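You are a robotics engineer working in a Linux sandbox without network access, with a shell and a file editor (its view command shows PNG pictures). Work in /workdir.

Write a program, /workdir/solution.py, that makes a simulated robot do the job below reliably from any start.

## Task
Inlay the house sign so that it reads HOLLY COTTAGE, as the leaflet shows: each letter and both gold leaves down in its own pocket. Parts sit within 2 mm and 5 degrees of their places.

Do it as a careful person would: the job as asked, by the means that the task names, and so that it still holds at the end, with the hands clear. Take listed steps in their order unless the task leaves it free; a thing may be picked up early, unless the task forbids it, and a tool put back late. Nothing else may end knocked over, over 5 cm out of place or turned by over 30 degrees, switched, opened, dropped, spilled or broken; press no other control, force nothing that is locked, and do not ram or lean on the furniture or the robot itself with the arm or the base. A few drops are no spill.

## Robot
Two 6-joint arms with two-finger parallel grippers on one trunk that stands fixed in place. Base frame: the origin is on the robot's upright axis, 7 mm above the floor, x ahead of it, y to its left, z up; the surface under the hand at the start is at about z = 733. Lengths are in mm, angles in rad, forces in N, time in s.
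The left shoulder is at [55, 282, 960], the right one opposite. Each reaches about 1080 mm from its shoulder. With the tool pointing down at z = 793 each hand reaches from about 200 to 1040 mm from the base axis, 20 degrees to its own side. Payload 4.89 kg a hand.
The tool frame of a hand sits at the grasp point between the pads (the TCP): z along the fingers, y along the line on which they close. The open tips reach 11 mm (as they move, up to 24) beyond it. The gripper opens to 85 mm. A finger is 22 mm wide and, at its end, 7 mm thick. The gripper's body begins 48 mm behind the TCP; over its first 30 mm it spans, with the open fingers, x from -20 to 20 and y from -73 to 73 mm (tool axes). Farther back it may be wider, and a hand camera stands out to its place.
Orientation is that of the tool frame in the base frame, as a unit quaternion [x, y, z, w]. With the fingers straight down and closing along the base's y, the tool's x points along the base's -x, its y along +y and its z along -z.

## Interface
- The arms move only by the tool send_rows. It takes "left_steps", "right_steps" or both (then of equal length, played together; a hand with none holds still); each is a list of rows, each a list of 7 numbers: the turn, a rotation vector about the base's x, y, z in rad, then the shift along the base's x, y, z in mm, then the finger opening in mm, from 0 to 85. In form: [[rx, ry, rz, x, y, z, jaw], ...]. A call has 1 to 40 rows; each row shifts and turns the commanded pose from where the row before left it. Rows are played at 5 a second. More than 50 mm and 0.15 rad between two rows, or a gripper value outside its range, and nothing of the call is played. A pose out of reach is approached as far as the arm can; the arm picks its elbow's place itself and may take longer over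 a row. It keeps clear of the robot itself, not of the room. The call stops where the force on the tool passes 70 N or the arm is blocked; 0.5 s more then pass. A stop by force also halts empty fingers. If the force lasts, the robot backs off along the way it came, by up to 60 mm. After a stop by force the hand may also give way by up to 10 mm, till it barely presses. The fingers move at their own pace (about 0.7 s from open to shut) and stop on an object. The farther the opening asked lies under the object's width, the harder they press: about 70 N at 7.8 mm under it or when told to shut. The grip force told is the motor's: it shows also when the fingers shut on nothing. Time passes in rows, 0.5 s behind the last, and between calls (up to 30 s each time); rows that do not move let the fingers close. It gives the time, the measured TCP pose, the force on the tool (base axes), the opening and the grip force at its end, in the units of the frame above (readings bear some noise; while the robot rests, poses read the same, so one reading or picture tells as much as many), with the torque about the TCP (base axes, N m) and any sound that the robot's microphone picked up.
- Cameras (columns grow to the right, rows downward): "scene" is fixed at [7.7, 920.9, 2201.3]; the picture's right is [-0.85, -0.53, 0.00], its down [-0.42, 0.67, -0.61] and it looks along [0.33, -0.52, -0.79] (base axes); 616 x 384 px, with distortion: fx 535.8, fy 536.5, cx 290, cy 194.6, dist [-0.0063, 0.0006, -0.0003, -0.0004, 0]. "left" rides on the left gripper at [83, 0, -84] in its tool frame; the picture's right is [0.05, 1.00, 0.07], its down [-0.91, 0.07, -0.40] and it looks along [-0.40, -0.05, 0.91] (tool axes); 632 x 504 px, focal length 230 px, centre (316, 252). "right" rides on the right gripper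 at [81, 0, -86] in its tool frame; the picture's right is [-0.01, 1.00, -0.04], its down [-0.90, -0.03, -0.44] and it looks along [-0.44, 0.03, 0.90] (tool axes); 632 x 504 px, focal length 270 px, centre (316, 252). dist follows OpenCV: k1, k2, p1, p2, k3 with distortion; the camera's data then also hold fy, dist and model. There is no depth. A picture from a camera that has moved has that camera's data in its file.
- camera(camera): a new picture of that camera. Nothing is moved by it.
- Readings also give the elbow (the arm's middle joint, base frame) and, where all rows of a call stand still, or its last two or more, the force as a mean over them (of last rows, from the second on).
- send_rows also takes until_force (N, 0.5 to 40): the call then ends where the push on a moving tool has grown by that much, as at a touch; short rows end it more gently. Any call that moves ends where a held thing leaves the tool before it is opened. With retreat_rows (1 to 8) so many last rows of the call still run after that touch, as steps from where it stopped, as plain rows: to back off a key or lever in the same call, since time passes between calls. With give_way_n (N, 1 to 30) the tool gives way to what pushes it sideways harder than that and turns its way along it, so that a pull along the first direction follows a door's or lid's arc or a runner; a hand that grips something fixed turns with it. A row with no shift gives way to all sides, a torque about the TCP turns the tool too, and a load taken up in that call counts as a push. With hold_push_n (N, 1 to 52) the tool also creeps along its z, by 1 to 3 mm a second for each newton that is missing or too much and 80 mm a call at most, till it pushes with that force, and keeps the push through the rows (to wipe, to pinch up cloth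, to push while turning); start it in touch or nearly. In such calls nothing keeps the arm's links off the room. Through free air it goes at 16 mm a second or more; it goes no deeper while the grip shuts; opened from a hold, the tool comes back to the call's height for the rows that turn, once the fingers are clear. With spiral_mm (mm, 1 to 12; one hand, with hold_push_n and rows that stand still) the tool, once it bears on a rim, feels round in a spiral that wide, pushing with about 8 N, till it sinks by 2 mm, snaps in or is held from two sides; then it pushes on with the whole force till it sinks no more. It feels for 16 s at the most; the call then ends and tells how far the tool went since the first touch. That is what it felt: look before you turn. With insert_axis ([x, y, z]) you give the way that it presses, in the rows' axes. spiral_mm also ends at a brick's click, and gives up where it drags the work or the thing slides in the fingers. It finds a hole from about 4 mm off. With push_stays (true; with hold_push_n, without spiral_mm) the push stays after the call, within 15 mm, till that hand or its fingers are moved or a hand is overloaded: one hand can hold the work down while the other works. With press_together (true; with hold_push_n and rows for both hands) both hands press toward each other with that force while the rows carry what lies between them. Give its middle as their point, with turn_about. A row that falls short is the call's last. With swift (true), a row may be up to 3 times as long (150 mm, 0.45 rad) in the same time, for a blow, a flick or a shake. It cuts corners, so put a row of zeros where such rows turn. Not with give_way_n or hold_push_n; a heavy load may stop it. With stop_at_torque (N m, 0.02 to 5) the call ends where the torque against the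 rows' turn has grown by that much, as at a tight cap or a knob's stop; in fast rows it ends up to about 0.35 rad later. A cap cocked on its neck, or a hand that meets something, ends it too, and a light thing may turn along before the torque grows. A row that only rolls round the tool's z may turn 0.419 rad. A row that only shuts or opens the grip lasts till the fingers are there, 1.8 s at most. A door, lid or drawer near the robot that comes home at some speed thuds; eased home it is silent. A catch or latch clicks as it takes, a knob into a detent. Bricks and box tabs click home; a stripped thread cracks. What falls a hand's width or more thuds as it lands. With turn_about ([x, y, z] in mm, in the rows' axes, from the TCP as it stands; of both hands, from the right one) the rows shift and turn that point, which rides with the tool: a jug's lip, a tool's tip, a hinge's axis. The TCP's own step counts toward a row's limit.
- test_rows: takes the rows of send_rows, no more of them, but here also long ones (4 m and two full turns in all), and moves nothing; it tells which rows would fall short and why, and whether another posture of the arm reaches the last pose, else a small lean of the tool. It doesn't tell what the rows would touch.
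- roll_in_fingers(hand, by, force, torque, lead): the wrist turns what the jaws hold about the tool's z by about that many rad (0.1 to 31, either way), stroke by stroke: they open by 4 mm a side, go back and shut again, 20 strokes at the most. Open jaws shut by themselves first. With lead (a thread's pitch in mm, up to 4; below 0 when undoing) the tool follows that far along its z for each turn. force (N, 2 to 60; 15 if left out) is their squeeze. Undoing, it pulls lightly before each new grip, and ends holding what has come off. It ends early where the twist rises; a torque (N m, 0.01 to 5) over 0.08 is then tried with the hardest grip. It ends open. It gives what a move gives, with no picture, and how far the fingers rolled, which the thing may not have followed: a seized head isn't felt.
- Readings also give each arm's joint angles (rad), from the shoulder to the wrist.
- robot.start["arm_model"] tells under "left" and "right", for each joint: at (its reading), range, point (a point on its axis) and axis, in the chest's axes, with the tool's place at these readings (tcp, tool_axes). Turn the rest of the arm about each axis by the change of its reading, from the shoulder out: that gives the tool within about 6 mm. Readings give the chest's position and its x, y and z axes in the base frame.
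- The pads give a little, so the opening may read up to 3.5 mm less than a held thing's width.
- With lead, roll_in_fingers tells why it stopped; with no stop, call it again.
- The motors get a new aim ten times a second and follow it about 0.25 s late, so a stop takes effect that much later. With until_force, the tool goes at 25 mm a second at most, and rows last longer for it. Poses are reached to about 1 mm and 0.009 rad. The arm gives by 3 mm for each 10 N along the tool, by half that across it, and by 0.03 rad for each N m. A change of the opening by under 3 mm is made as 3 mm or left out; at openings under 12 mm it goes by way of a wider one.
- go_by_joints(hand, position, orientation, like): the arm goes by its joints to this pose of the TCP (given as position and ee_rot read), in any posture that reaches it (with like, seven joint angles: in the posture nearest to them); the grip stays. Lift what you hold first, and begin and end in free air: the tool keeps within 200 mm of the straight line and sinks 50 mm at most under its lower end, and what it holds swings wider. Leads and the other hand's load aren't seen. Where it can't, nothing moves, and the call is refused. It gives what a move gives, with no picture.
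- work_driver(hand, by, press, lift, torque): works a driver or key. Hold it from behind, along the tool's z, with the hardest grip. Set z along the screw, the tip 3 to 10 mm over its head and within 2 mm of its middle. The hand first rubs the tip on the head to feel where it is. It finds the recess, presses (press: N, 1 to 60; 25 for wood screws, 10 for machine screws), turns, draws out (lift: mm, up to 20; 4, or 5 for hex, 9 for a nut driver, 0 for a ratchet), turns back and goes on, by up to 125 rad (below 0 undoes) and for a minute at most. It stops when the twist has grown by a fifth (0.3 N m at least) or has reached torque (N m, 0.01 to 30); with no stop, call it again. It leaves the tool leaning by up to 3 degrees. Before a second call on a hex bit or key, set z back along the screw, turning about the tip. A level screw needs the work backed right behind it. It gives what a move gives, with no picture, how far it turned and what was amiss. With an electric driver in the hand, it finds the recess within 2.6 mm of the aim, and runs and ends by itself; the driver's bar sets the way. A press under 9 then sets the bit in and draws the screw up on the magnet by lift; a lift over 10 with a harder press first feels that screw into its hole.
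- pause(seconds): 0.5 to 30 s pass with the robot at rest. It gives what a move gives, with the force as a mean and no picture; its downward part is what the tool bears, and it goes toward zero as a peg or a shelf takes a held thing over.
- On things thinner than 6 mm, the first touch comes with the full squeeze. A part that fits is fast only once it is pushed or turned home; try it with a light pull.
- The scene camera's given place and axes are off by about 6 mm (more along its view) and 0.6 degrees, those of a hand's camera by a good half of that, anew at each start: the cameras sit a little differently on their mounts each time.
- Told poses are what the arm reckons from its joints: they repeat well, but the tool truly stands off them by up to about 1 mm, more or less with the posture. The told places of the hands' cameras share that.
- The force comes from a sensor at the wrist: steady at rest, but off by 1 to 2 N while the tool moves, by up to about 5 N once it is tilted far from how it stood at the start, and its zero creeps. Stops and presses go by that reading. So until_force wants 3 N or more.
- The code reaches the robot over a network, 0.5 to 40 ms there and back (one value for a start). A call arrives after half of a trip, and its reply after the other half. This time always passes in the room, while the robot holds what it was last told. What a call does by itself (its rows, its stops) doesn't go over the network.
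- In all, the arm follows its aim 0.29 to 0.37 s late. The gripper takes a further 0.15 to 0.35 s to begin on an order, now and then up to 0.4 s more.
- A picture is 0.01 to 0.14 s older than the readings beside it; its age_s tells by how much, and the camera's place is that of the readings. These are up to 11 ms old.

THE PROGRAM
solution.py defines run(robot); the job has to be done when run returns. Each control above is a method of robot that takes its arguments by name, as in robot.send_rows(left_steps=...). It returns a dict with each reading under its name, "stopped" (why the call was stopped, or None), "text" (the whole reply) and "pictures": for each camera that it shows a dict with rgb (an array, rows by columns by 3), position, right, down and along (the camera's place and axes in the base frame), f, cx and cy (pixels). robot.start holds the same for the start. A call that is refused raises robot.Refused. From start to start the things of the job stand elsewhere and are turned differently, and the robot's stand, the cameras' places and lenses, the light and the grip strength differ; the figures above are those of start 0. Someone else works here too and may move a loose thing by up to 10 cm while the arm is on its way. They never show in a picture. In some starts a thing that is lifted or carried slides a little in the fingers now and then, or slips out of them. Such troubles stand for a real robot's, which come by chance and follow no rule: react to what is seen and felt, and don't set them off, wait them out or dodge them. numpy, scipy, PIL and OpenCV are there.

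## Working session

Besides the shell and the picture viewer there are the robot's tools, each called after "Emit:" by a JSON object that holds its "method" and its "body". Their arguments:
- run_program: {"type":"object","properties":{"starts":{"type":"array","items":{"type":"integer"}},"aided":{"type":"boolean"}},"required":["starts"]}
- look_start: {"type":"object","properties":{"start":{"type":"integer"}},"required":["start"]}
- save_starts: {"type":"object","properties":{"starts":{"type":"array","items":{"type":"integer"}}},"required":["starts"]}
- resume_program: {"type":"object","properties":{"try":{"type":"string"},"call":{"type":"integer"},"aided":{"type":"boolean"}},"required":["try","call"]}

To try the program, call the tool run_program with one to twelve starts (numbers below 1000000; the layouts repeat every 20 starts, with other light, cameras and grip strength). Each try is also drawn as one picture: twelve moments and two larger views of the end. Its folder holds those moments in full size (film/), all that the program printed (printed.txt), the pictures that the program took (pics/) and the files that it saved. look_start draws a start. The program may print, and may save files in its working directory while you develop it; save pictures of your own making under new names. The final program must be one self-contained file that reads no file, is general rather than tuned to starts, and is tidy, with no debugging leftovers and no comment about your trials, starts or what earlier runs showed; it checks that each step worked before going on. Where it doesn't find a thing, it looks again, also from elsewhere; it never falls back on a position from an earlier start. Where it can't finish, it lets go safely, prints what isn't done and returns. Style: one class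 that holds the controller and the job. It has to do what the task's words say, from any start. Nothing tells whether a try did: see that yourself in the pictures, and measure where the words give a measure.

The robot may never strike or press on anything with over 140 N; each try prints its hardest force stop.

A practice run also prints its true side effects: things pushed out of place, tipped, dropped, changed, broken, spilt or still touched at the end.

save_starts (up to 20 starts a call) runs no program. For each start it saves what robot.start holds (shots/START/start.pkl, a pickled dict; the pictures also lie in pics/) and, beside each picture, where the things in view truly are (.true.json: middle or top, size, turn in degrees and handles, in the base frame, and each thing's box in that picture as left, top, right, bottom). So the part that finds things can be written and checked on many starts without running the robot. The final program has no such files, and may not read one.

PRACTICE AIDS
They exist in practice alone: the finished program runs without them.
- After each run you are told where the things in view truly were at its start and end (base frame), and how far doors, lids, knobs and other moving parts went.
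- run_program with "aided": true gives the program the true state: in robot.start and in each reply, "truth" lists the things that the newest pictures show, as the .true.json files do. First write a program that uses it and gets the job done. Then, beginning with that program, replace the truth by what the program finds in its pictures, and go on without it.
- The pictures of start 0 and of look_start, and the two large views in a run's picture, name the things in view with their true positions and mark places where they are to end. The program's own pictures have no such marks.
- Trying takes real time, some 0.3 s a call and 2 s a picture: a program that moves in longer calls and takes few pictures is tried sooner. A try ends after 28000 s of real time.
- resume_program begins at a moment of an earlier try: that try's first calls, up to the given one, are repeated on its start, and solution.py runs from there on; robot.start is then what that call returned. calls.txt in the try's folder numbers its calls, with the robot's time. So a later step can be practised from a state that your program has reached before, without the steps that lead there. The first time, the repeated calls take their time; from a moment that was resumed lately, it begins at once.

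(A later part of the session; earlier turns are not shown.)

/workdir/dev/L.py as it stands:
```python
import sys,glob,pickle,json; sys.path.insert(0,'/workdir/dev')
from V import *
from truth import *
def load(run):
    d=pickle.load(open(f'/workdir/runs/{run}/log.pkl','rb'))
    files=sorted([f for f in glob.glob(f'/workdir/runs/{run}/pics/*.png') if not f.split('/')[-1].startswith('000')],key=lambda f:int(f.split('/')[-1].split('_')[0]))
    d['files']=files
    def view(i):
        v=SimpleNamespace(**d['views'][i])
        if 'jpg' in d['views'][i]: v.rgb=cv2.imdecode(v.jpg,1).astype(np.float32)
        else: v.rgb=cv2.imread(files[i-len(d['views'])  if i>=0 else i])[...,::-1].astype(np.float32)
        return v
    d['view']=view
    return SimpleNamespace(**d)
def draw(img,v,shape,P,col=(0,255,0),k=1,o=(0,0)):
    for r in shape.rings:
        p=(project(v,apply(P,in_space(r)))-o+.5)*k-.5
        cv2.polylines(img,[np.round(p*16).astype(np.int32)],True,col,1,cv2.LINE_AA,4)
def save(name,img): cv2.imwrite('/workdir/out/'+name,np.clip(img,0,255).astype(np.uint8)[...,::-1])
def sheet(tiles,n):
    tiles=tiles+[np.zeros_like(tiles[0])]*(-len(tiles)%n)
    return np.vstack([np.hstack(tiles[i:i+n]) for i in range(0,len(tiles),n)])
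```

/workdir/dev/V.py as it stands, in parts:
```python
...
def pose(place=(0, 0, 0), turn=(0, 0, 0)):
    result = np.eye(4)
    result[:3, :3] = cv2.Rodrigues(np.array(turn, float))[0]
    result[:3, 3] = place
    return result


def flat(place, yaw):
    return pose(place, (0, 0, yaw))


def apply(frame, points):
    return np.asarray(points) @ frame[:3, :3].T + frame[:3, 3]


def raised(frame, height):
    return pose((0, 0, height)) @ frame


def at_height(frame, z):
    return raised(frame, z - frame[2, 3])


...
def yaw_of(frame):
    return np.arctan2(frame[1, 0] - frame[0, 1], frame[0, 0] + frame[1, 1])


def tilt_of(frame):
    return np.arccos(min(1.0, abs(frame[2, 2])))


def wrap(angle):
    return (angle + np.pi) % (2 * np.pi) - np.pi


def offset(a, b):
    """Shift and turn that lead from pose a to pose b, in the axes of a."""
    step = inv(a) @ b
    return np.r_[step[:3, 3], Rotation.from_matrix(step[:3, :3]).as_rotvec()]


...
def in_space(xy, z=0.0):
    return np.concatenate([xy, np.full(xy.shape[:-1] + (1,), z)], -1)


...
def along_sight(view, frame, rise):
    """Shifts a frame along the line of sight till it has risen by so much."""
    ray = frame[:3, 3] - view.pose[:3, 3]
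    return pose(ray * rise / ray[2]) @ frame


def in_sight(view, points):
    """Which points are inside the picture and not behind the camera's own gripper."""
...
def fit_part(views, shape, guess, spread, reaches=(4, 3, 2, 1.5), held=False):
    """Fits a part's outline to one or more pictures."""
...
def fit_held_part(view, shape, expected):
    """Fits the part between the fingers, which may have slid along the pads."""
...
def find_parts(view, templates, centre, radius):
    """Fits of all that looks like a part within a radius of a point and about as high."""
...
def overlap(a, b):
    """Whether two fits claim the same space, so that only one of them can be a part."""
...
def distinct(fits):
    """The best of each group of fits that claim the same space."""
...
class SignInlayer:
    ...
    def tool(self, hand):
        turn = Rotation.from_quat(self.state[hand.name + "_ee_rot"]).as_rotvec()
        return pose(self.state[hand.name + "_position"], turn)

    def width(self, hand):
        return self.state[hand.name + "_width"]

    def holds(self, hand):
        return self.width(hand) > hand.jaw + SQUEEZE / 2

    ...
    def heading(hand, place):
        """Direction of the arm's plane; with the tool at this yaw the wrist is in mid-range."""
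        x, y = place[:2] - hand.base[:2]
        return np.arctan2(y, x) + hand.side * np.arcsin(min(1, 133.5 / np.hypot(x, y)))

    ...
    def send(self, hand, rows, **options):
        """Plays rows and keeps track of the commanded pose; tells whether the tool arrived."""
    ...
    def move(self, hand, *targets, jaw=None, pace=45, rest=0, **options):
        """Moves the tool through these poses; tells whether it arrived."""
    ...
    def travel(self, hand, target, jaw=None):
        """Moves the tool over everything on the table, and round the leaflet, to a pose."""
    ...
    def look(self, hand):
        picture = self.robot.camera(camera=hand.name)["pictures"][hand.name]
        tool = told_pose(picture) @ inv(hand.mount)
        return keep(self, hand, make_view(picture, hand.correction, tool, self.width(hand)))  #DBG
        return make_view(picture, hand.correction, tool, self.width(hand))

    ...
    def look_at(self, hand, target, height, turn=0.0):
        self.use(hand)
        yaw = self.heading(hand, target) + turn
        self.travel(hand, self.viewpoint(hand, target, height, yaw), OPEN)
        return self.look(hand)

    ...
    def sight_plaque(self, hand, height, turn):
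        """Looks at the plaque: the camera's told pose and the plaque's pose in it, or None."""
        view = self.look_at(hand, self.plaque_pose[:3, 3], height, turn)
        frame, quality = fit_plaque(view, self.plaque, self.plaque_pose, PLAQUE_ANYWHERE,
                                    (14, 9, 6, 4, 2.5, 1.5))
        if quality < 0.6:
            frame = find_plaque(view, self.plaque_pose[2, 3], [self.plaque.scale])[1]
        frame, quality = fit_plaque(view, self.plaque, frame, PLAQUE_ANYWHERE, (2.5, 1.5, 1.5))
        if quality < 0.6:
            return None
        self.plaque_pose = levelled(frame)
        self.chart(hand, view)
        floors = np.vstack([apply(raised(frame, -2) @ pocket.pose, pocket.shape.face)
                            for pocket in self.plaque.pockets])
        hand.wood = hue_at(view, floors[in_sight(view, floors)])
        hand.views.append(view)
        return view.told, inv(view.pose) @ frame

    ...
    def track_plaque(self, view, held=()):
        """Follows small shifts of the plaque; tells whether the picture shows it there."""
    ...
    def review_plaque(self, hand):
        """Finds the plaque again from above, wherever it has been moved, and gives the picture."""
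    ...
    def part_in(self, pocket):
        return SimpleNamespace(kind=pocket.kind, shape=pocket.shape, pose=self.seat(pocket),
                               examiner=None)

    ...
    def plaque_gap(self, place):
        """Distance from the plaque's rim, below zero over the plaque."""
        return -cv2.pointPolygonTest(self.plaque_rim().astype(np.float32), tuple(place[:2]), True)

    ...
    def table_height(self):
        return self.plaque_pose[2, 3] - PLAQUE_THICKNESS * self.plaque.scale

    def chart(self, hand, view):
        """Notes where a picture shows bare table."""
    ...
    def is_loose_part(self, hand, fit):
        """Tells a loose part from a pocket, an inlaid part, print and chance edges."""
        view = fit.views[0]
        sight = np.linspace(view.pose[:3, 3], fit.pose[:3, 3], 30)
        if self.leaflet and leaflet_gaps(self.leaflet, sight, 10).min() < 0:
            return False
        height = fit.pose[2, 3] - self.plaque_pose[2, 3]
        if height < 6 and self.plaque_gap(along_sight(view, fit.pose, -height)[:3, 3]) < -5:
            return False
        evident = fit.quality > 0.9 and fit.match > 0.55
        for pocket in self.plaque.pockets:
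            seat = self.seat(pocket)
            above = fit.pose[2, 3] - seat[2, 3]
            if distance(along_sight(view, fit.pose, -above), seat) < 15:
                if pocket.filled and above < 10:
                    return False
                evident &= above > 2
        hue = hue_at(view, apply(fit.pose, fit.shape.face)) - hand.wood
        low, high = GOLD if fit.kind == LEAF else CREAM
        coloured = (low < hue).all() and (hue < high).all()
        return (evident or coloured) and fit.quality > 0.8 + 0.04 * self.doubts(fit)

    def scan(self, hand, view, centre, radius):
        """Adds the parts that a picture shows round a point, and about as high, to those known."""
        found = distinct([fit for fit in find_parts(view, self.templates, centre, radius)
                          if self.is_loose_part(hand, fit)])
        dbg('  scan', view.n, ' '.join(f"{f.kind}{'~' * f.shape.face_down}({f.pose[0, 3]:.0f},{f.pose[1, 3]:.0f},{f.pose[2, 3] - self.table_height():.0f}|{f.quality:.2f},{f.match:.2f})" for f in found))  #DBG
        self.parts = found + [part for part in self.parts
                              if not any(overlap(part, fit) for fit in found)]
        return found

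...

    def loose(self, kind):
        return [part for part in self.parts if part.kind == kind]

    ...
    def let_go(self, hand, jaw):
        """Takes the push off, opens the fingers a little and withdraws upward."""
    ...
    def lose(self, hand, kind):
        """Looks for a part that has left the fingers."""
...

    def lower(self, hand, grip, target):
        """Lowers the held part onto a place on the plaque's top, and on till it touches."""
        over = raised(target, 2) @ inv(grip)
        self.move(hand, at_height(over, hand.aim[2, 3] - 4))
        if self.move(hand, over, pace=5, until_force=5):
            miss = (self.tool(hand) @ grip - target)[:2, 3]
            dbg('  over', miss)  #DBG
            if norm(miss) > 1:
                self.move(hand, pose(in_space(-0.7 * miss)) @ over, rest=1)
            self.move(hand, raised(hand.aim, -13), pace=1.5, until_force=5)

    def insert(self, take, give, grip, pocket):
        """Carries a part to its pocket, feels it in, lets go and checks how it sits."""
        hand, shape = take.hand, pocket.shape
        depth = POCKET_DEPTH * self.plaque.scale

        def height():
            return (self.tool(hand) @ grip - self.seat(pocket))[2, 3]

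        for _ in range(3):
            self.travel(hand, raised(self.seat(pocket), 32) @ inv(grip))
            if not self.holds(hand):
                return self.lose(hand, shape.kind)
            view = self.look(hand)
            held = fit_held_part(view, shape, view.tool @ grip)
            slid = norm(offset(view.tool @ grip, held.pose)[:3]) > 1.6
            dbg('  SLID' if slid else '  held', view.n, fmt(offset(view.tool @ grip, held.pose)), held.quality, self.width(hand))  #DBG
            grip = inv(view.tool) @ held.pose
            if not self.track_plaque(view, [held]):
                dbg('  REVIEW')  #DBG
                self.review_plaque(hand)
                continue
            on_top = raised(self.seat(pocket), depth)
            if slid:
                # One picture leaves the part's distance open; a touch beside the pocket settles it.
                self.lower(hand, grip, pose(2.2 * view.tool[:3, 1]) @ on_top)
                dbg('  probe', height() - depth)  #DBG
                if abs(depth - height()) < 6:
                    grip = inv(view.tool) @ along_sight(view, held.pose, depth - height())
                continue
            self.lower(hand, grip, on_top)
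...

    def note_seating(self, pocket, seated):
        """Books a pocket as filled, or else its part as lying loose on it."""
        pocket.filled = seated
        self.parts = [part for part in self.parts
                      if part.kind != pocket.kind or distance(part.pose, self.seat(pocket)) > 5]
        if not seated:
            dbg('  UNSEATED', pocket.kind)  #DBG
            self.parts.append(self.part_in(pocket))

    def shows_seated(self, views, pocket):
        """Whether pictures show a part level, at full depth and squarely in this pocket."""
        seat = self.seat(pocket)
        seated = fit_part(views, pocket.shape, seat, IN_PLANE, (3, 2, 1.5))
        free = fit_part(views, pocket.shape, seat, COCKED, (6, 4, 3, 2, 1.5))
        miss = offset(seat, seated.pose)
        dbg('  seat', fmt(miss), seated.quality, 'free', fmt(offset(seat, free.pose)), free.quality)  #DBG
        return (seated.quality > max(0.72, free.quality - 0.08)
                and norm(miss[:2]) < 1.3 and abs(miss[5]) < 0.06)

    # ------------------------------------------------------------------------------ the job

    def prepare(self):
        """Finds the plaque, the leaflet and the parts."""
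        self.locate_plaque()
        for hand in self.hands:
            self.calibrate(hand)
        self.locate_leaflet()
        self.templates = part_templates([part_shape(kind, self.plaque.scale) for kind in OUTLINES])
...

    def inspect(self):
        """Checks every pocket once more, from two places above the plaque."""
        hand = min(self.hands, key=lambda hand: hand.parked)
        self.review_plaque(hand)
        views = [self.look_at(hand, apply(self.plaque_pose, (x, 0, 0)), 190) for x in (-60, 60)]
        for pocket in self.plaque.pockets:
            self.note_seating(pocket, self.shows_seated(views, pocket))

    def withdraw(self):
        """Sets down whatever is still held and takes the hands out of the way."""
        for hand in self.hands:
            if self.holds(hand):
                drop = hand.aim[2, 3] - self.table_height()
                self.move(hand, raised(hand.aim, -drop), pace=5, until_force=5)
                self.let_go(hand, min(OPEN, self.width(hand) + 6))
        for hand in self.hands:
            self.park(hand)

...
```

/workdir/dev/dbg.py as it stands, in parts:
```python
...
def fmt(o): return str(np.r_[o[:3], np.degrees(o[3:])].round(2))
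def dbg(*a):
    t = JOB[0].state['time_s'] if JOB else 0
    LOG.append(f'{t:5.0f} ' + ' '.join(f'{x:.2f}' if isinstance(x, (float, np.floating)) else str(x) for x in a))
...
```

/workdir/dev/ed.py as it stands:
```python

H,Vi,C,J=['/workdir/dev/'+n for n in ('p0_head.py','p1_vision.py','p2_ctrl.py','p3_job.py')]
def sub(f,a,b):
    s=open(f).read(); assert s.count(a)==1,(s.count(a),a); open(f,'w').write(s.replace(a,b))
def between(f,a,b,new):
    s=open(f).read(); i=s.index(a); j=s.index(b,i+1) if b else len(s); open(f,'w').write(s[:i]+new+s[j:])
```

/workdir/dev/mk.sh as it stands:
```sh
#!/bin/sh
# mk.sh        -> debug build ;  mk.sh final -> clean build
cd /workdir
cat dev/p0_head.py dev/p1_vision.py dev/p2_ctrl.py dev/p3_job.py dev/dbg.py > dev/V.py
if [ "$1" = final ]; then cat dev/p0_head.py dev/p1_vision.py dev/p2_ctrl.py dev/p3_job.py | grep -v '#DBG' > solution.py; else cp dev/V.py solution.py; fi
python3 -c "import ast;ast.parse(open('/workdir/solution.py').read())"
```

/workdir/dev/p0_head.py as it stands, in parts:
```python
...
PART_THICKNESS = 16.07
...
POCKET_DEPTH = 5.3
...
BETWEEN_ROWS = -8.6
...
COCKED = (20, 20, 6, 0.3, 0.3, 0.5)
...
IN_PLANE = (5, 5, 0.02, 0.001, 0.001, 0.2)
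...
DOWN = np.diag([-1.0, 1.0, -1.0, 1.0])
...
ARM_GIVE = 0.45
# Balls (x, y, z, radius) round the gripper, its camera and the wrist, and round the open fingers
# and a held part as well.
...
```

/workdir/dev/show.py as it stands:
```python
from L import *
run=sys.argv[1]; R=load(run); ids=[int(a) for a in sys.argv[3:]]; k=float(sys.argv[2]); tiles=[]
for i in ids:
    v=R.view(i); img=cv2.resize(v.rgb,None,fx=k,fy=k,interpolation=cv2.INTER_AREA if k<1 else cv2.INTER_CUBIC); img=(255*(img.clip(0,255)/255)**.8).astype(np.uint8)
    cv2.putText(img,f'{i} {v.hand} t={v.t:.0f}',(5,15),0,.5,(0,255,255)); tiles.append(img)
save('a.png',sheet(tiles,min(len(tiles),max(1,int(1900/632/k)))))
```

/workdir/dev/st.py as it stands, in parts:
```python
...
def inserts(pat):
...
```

View /workdir/out/a.png

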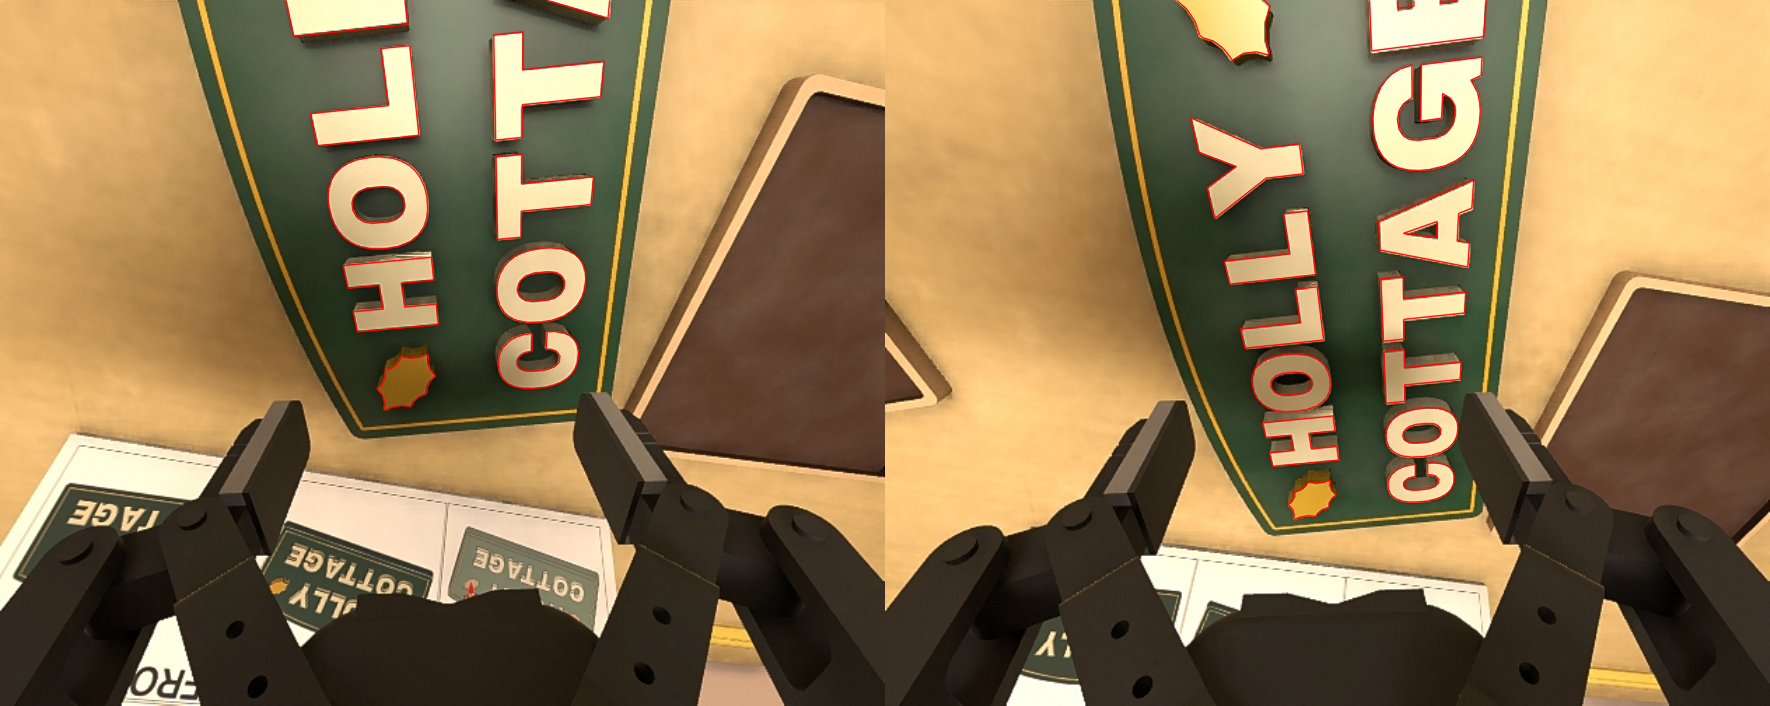

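```bash
cd /workdir/dev && python3 - <<'E'
from st import *
I=[i for i in inserts('01[01]_*') if 'push' in i]
print('ok  ',np.sort([i['touch'][2] for i in I if 'spiral' not in i]))
print('ok end',np.array([i['push'][2] for i in sorted(I,key=lambda i:i['touch'][2]) if 'spiral' not in i]))
print('fail sink',np.sort([i['touch'][2]-i['push'][2] for i in I if 'spiral' in i]))
I=[i for i in inserts('01[01]_*') if 'touch' in i]
for lo,hi in((0,.3),(.3,.5),(.5,.8),(.8,2)):
    J=[i for i in I if lo<=np.hypot(*i['touch'][:2])<hi]; print(lo,hi,len(J),sum('push' not in i for i in J),sum('spiral' in i for i in J))
E
cat > e2.py <<'E'
from ed import *
between(J,'    def lower(','    def note_seating(','''    def lower(self, hand, grip, target):
        """Steers the held part to just over a place on the plaque's top and lets it touch."""
        over = raised(target, 2) @ inv(grip)
        if hand.aim[2, 3] < over[2, 3] + 6:
            self.move(hand, at_height(hand.aim, over[2, 3] + 1.5), over)
        else:
            self.move(hand, at_height(over, hand.aim[2, 3] - 4))
            if not self.move(hand, over, pace=5, until_force=5):
                return
        for _ in range(4):
            part = self.tool(hand) @ grip
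            miss, turn = (target - part)[:2, 3], wrap(yaw_of(target) - yaw_of(part))
            dbg('  over', np.r_[miss, np.degrees(turn), np.degrees(tilt_of(part)), (part - target)[2, 3]])  #DBG
            if norm(miss) < 0.25 and abs(turn) < 0.006:
                break
            self.move(hand, flat(part[:3, 3] + in_space(0.8 * miss), 0.8 * turn)
                      @ pose(-part[:3, 3]) @ hand.aim)
        self.move(hand, raised(hand.aim, -13), pace=1.5, until_force=5)

    def height(self, hand, grip, pocket):
        """How far the held part is above its seat."""
        return (self.tool(hand) @ grip - self.seat(pocket))[2, 3]

    def press(self, hand, **options):
        self.send(hand, [[0] * 6 + [hand.jaw]] * 8, hold_push_n=9, insert_axis=[0, 0, -1],
                  **options)

    def feel_in(self, hand, grip, pocket):
        """Tries the held part at and close around its pocket; tells whether it has sunk in."""
        depth = POCKET_DEPTH * self.plaque.scale
        axes = flat((0, 0, 0), yaw_of(hand.aim @ DOWN))
        for ahead, aside, turn in TRIAL_OFFSETS:
            target = pose(apply(axes, (ahead, aside, depth))) @ self.seat(pocket)
            self.lower(hand, grip, target @ flat((0, 0, 0), turn))
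            dbg('  touch', apply(inv(axes), (self.tool(hand) @ grip - self.seat(pocket))[:3, 3]), ahead, aside, turn)  #DBG
            if 1.8 < self.height(hand, grip, pocket) < depth + 2.5 and self.holds(hand):
                self.press(hand)
                dbg('  push', apply(inv(axes), (self.tool(hand) @ grip - self.seat(pocket))[:3, 3]), self.state[hand.name + '_ft_force'])  #DBG
            if not (depth / 2 < self.height(hand, grip, pocket) < depth + 2.5 and self.holds(hand)):
                break
        else:
            self.lower(hand, grip, raised(self.seat(pocket), depth))
            self.press(hand, spiral_mm=2.5)
            dbg('  SPIRAL', (self.tool(hand) @ grip - self.seat(pocket))[:3, 3], self.state['stopped'])  #DBG
        return self.height(hand, grip, pocket) < depth / 2 and self.holds(hand)

    def insert(self, take, give, grip, pocket):
        """Carries a part to its pocket, feels it in, lets go and checks how it sits."""
        hand, shape = take.hand, pocket.shape
        depth = POCKET_DEPTH * self.plaque.scale
        for _ in range(4):
            self.travel(hand, raised(self.seat(pocket), 32) @ inv(grip))
            if not self.holds(hand):
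                return self.lose(hand, shape.kind)
            view = self.look(hand)
            held = fit_held_part(view, shape, view.tool @ grip)
            slid = norm(offset(view.tool @ grip, held.pose)[:3]) > 1.6
            dbg('  SLID' if slid else '  held', view.n, fmt(offset(view.tool @ grip, held.pose)), held.quality, self.width(hand))  #DBG
            grip = inv(view.tool) @ held.pose
            if not self.track_plaque(view, [held]):
                dbg('  REVIEW')  #DBG
                self.review_plaque(hand)
            elif slid:
                # One picture leaves the part's distance open; a touch beside the pocket settles it.
                self.lower(hand, grip, pose(2.2 * view.tool[:3, 1]) @ raised(self.seat(pocket), depth))
                rise = depth - self.height(hand, grip, pocket)
                dbg('  probe', rise)  #DBG
                if abs(rise) < 6:
                    grip = inv(view.tool) @ along_sight(view, held.pose, rise)
            elif self.feel_in(hand, grip, pocket):
                break
            else: dbg('  RETRY')  #DBG
        else:
            self.setbacks.append((hand, self.seat(pocket) @ take.grasp.tool))
            self.travel(hand, raised(self.seat(pocket), 32) @ inv(grip))
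            self.lower(hand, grip, raised(self.seat(pocket), depth))
        self.let_go(hand, give.jaw)
        view = self.look(hand)
        self.note_seating(pocket, self.track_plaque(view, [self.part_in(pocket)])
                          and self.shows_seated([view], pocket))

''')
between(J,'    def shows_seated(','    # ------------------------------------------------------------------------------ the job','''    def shows_seated(self, views, pocket):
        """Whether pictures show a part level, at full depth and squarely in this pocket."""
        seat = self.seat(pocket)
        fit = free = fit_part(views, pocket.shape, seat, COCKED, (6, 4, 3, 2, 1.5))
        if len(views) == 1:
            fit = fit_part(views, pocket.shape, seat, IN_PLANE, (3, 2, 1.5))
        miss = offset(seat, fit.pose)
        dbg('  seat', fmt(miss), fit.quality, free.quality, len(views))  #DBG
        return (fit.quality > max(0.65, free.quality - 0.08) and norm(miss[:2]) < 1.5
                and abs(miss[2]) < 1.8 and norm(miss[3:]) < 0.07)

''')
between(J,'    def inspect(','    def withdraw(','''    def inspect(self):
        """Checks every pocket once more, from two places above the plaque."""
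        hand = min(self.hands, key=lambda hand: hand.parked)
        self.review_plaque(hand)
        across = yaw_of(self.plaque_pose) + np.pi / 2 - self.heading(hand, self.plaque_pose[:3, 3])
        views = [self.look_at(hand, apply(self.plaque_pose, (x, BETWEEN_ROWS, 0)), 215,
                              wrap(2 * across) / 2) for x in (-45, 45)]
        for pocket in self.plaque.pockets:
            outline = apply(self.seat(pocket), pocket.shape.points)
            showing = [view for view in views if in_sight(view, outline).mean() > 0.9]
            if showing:
                self.note_seating(pocket, self.shows_seated(showing, pocket))

''')
sub(H,'''# Balls (x, y, z''','''# Where a part is tried, counted from its pocket: across and along the closing line, and the turn.
TRIAL_OFFSETS = ((0, 0, 0), (0.7, 0, 0), (-0.7, 0, 0), (0, 0.6, 0), (0, -0.6, 0), (0, 0, 0.02),
                 (0, 0, -0.02), (0.7, 0.6, 0), (-0.7, 0.6, 0), (-0.7, -0.6, 0), (0.7, -0.6, 0),
                 (1.4, 0, 0), (-1.4, 0, 0))
# Balls (x, y, z''')
E
python3 e2.py && sh mk.sh; cd ../runs; for f in 011_*; do grep -B3 -A2 "PHANTOM\|MEASURE" $f/log.txt | grep -v plan | cut -c1-170 | sed "s/^/${f:9} /"; done | head -60
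```

```text
ok   [2.92 3.29 3.44 3.53 3.56 3.63 3.82 3.91 3.94 4.01 4.1  4.3  4.31 4.37 4.43 4.52 4.52 4.53 4.72 4.78 4.84 4.84 4.95 4.96 4.96 5.01 5.83]
ok end [-0.29 -0.41 -1.36 -0.27 -0.24 -0.47 -0.68 -0.69 -0.15 -0.37 -0.7   0.1   0.51 -0.43  0.33  0.02  0.02  0.23  0.12  0.48  1.24  0.44  0.25  0.66  0.36  0.71  0.73]
fail sink [0.   0.   0.   0.   0.   0.01 0.1  0.1  0.1  0.1  0.1  0.11 0.16 0.17 0.2  0.2  0.2  0.2  0.21 0.25 0.28 0.3  0.31 0.31 0.4 ]
0 0.3 44 29 6
0.3 0.5 33 25 1
0.5 0.8 37 19 9
0.8 2 14 3 9
25   348   scan 48 leaf(660,575,22|0.97,0.81) T(596,476,13|0.83,0.37)
25   353   scan 49 E(586,485,20|0.97,0.78) leaf(660,577,20|0.94,0.75)
25   353   PHANTOM
25   356   scan 50 leaf(656,571,30|0.93,0.66) E(587,485,21|0.93,0.60)
25   356   scan 50 E(587,485,20|0.96,0.86) A(524,542,21|0.97,0.78) leaf(659,575,23|0.96,0.78)
28   248 == C
28   252   scan 34 G(691,-299,14|0.97,0.85) A(787,-369,19|0.88,0.48)
28   252   PHANTOM
28   255   scan 35 L(812,-294,38|1.00,0.47) A(780,-365,30|0.86,0.66)
28   255   scan 35 G(691,-299,15|0.98,0.83) E(829,-294,17|0.98,0.77) A(786,-369,20|0.91,0.78) L(616,-196,16|0.91,0.29)
28 --
28   707   seat [-0.34 -0.16  0.   -0.    0.    0.49] 0.95 free [-0.12 -0.21  0.52 -0.35 -0.07  0.41] 0.97
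28   710   measure 88 [ -0.88   0.1   -0.11  -3.22 -12.02   0.85] tilt 12.52 h 15.99 0.59 [0.57]
28   710   MEASURE FAILED
28   712   plaque [ 0.15  0.32 -0.09 -0.    0.   -0.  ] 1.00
28   712   scan 89 E(626,-66,32|0.94,0.79)
28   712   PHANTOM
28   714   scan 90 E(626,-65,33|0.97,0.79)
28   714   scan 90 E(626,-65,32|0.98,0.68)
33   132   scan 18 O(897,307,22|0.98,0.95) O(800,337,22|0.97,0.96)
33   135   measure 19 [-0.16 -0.24  0.92  4.58 -0.36  1.69] tilt 4.63 h 7.49 0.25 [0.55]
33   135   MEASURE FAILED
33   137   scan 20 O(799,338,22|0.98,0.96) O(891,360,22|0.98,0.92)
33 --
33   652 == leaf
33   658   scan 75 
33   658   PHANTOM
33   661   scan 76 
33   661   scan 76 leaf(925,455,24|0.90,0.74)
36   563   plaque [ 0.28  0.06 -0.02 -0.   -0.    0.  ] 1.00
36   563   scan 77 
36   563   PHANTOM
36   566   scan 78 
36   566   scan 78 
37   227   scan 29 C(646,235,22|0.97,0.73) T(564,302,26|0.94,0.71) leaf(705,323,29|0.97,0.63) G(720,251,23|0.94,0.63) L(644,351,36|0.87,0.66)
37   230   measure 30 [ -8.56  -1.54 -16.39   2.52  13.14  -3.88] tilt 9.78 h 4.09 0.50 [0.44]
37   230   MEASURE FAILED
37   232   scan 31 C(646,235,23|0.97,0.77) T(564,303,27|0.94,0.69) L(647,352,24|0.94,0.65) leaf(704,324,29|0.91,0.65)
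```

```bash
cd /workdir/runs; for f in 011_start25 011_start28 011_start37; do grep -B4 "PARTS" $f/log.txt | cut -c1-330; done; awk '$1>=215 && $1<=245' 011_start37/log.txt | cut -c1-170; cd ../dev; python3 show.py 011_start37 1 12 29 30
```

```text
   75   scan 10 G(580,-101,14|0.98,0.85) O(728,-42,20|0.99,0.84) Y(657,-57,18|0.99,0.80) T(568,-187,15|0.99,0.64) L(721,-134,18|0.94,0.54)
   78   scan 11 O(793,1,20|0.98,0.91) O(727,-41,20|0.98,0.92) leaf(803,-65,20|0.99,0.77) L(719,-133,19|0.96,0.82)
   88   scan 12 C(671,472,20|0.98,0.88) E(587,485,18|0.99,0.86) L(609,448,19|0.97,0.85) A(524,543,21|0.96,0.81) leaf(660,577,21|0.96,0.80) H(456,585,12|0.84,0.35)
   92   scan 13 
   92 PARTS ACEGHLLOOTYll
   75   scan 10 G(691,-299,14|0.97,0.83) L(818,-435,18|0.98,0.80) Y(675,-391,17|0.98,0.73)
   79   scan 11 E(826,-293,21|0.99,0.86) O(904,-260,21|0.94,0.90) A(786,-368,21|0.95,0.86) L(815,-436,18|0.94,0.84) leaf(983,-378,16|0.91,0.54)
   88   scan 12 O(517,322,14|0.99,0.88) L(720,379,17|0.99,0.81) C(673,287,20|0.98,0.83) T(732,237,18|0.99,0.81) H(578,215,13|0.99,0.80) T(818,304,19|0.95,0.57) leaf(787,410,18|0.97,0.42) L(704,354,18|0.82,0.32)
   92   scan 13 T(730,236,19|0.99,0.85) T(817,303,20|0.99,0.82) L(718,378,18|1.00,0.67) leaf(785,408,19|0.94,0.68)
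   92 PARTS ACEGHLLLOOTTYll
   71   scan 10 O(716,-346,20|0.99,0.86) Y(571,-261,14|0.99,0.84) L(784,-380,21|0.99,0.83) E(797,-303,18|0.98,0.83) T(607,-334,16|0.99,0.78) A(860,-292,21|0.99,0.56) leaf(846,-371,21|0.98,0.42)
   75   scan 11 L(784,-381,22|0.99,0.89) E(795,-304,21|0.98,0.89) A(861,-293,21|0.99,0.85) leaf(847,-372,21|0.99,0.77)
   84   scan 12 O(587,104,14|0.98,0.92) C(646,234,21|0.98,0.91) T(563,301,25|0.98,0.87) L(649,352,20|0.99,0.83) G(722,250,21|0.97,0.86) leaf(709,322,23|0.95,0.69)
   88   scan 13 
   88 PARTS ACEGLLOOTTYll
  217   over [-0.37 -0.17]
  219   touch [ 0.13 -0.02 -0.25]
  223   plaque [-0.14  0.11 -0.08 -0.02  0.01  0.02] 0.96
  223   seat [ 0.02 -0.29  0.   -0.    0.    0.81] 0.95 free [-0.11 -0.27  0.21 -0.51  0.24  0.03] 0.95
  223 == L
  223  plan left L [636. 351.] sides 0 gcost 0.00 direct True 0.14
  227   scan 29 C(646,235,22|0.97,0.73) T(564,302,26|0.94,0.71) leaf(705,323,29|0.97,0.63) G(720,251,23|0.94,0.63) L(644,351,36|0.87,0.66)
  227  plan left L [644. 351.] sides 0 gcost 0.00 direct True -0.87
  230   measure 30 [ -8.56  -1.54 -16.39   2.52  13.14  -3.88] tilt 9.78 h 4.09 0.50 [0.44]
  230   MEASURE FAILED
  230  plan left L [644. 351.] sides 0 gcost 0.00 direct True 0.13
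  232   scan 31 C(646,235,23|0.97,0.77) T(564,303,27|0.94,0.69) L(647,352,24|0.94,0.65) leaf(704,324,29|0.91,0.65)
  232  plan left L [647. 352.] sides 0 gcost 0.00 direct True -0.87
  234   measure 32 [-1.12 -0.06 -2.79  2.29 -0.23 -1.  ] tilt 0.37 h 5.52 0.93 [0.94]
  240   grip 40.96 40.90 76.70 [0.5, 0.2, 0.8]
  245   held 33 [-0.01 -0.24 -0.    0.01  0.    0.05] 0.71 40.90
  245   plaque [ 0.52  0.21  0.39 -0.03  0.01  0.05] 0.94
```

View /workdir/out/a.png

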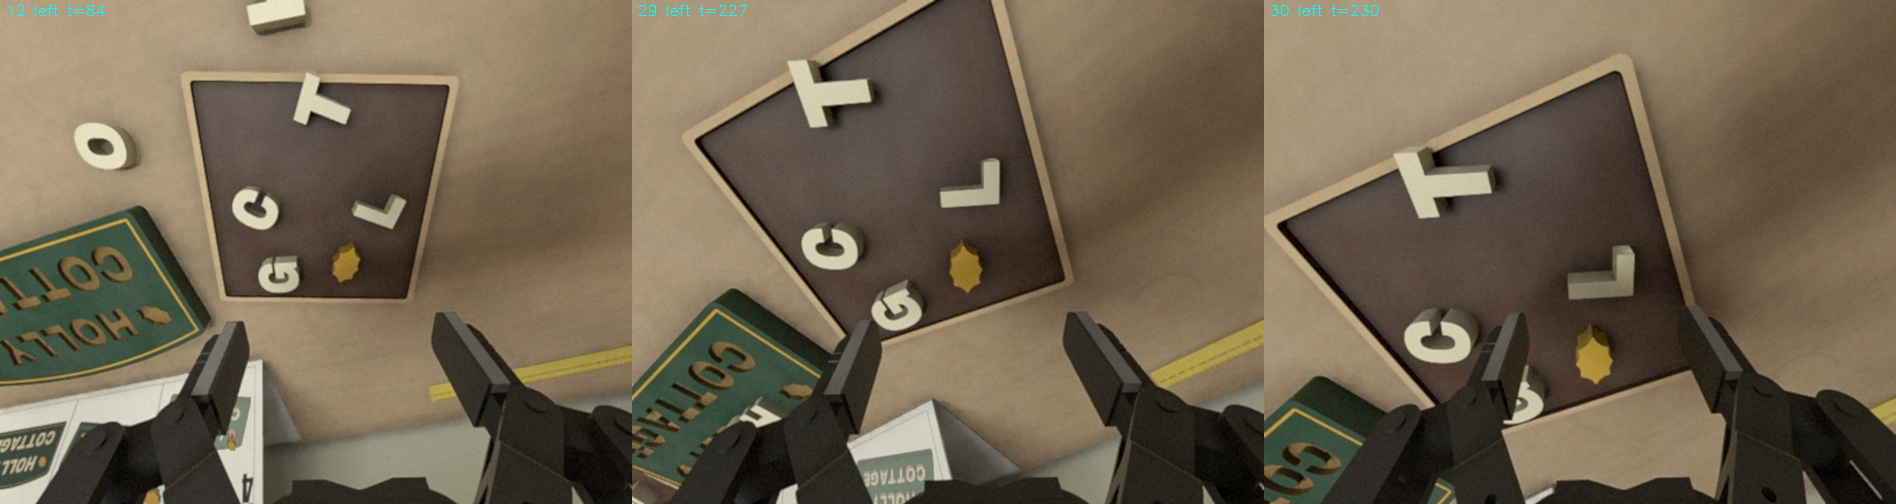

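```bash
cd /workdir/dev && cat > e3.py <<'E'
from ed import *
sub(C,'''        if height < 6 and self.plaque_gap(along_sight(view, fit.pose, -height)[:3, 3]) < -5:
            return False
''','''        gap = self.plaque_gap(along_sight(view, fit.pose, -height)[:3, 3])
        if (height < 6 and gap < -5) or (height > 7 and gap > 35 and fit.match < 0.7):
            return False
''')
between(C,'    def scan(','    def loose(','''    def scan(self, hand, view, centres, radius):
        """Adds the parts that a picture shows round points, and about as high, to those known."""
        self.chart(hand, view)
        found = distinct([fit for centre in centres
                          for fit in find_parts(view, self.templates, centre, radius)
                          if self.is_loose_part(hand, fit)])
        dbg('  scan', view.n, ' '.join(f"{f.kind}{'~' * f.shape.face_down}({f.pose[0, 3]:.0f},{f.pose[1, 3]:.0f},{f.pose[2, 3] - self.table_height():.0f}|{f.quality:.2f},{f.match:.2f}" + (f",t{np.degrees(tilt_of(f.pose)):.0f})" if tilt_of(f.pose) > .15 else ')') for f in found))  #DBG
        self.parts = found + [part for part in self.parts
                              if not any(overlap(part, fit) for fit in found)]
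        return found

    def levels(self, place):
        """Where the top of a part would be if it lay at this place on the table or the plaque."""
        return [in_space(place[:2], z + PART_THICKNESS * self.plaque.scale + 3)
                for z in (self.table_height(), self.plaque_pose[2, 3])]

    def survey(self, hand, place):
        """Looks for parts on the table round a place."""
        low = self.levels(place)[0]
        self.scan(hand, self.look_at(hand, low, 240), [low], 290)

    def search(self, hand, place, turn=0.0):
        """Looks for parts round a place, on the table as well as on the plaque."""
        low, high = self.levels(place)
        self.scan(hand, self.look_at(hand, high, 180, turn), [low, high], 200)

''')
sub(J,'''        self.chart(hand, view)
        found = self.scan(hand, view, middle, 135)
''','''        low = self.levels(middle)[0]
        found = self.scan(hand, view, [low] + [middle] * int(middle[2] > low[2] + 5), 135)
''')
E
python3 e3.py && sh mk.sh
```

```text
(no output)
```

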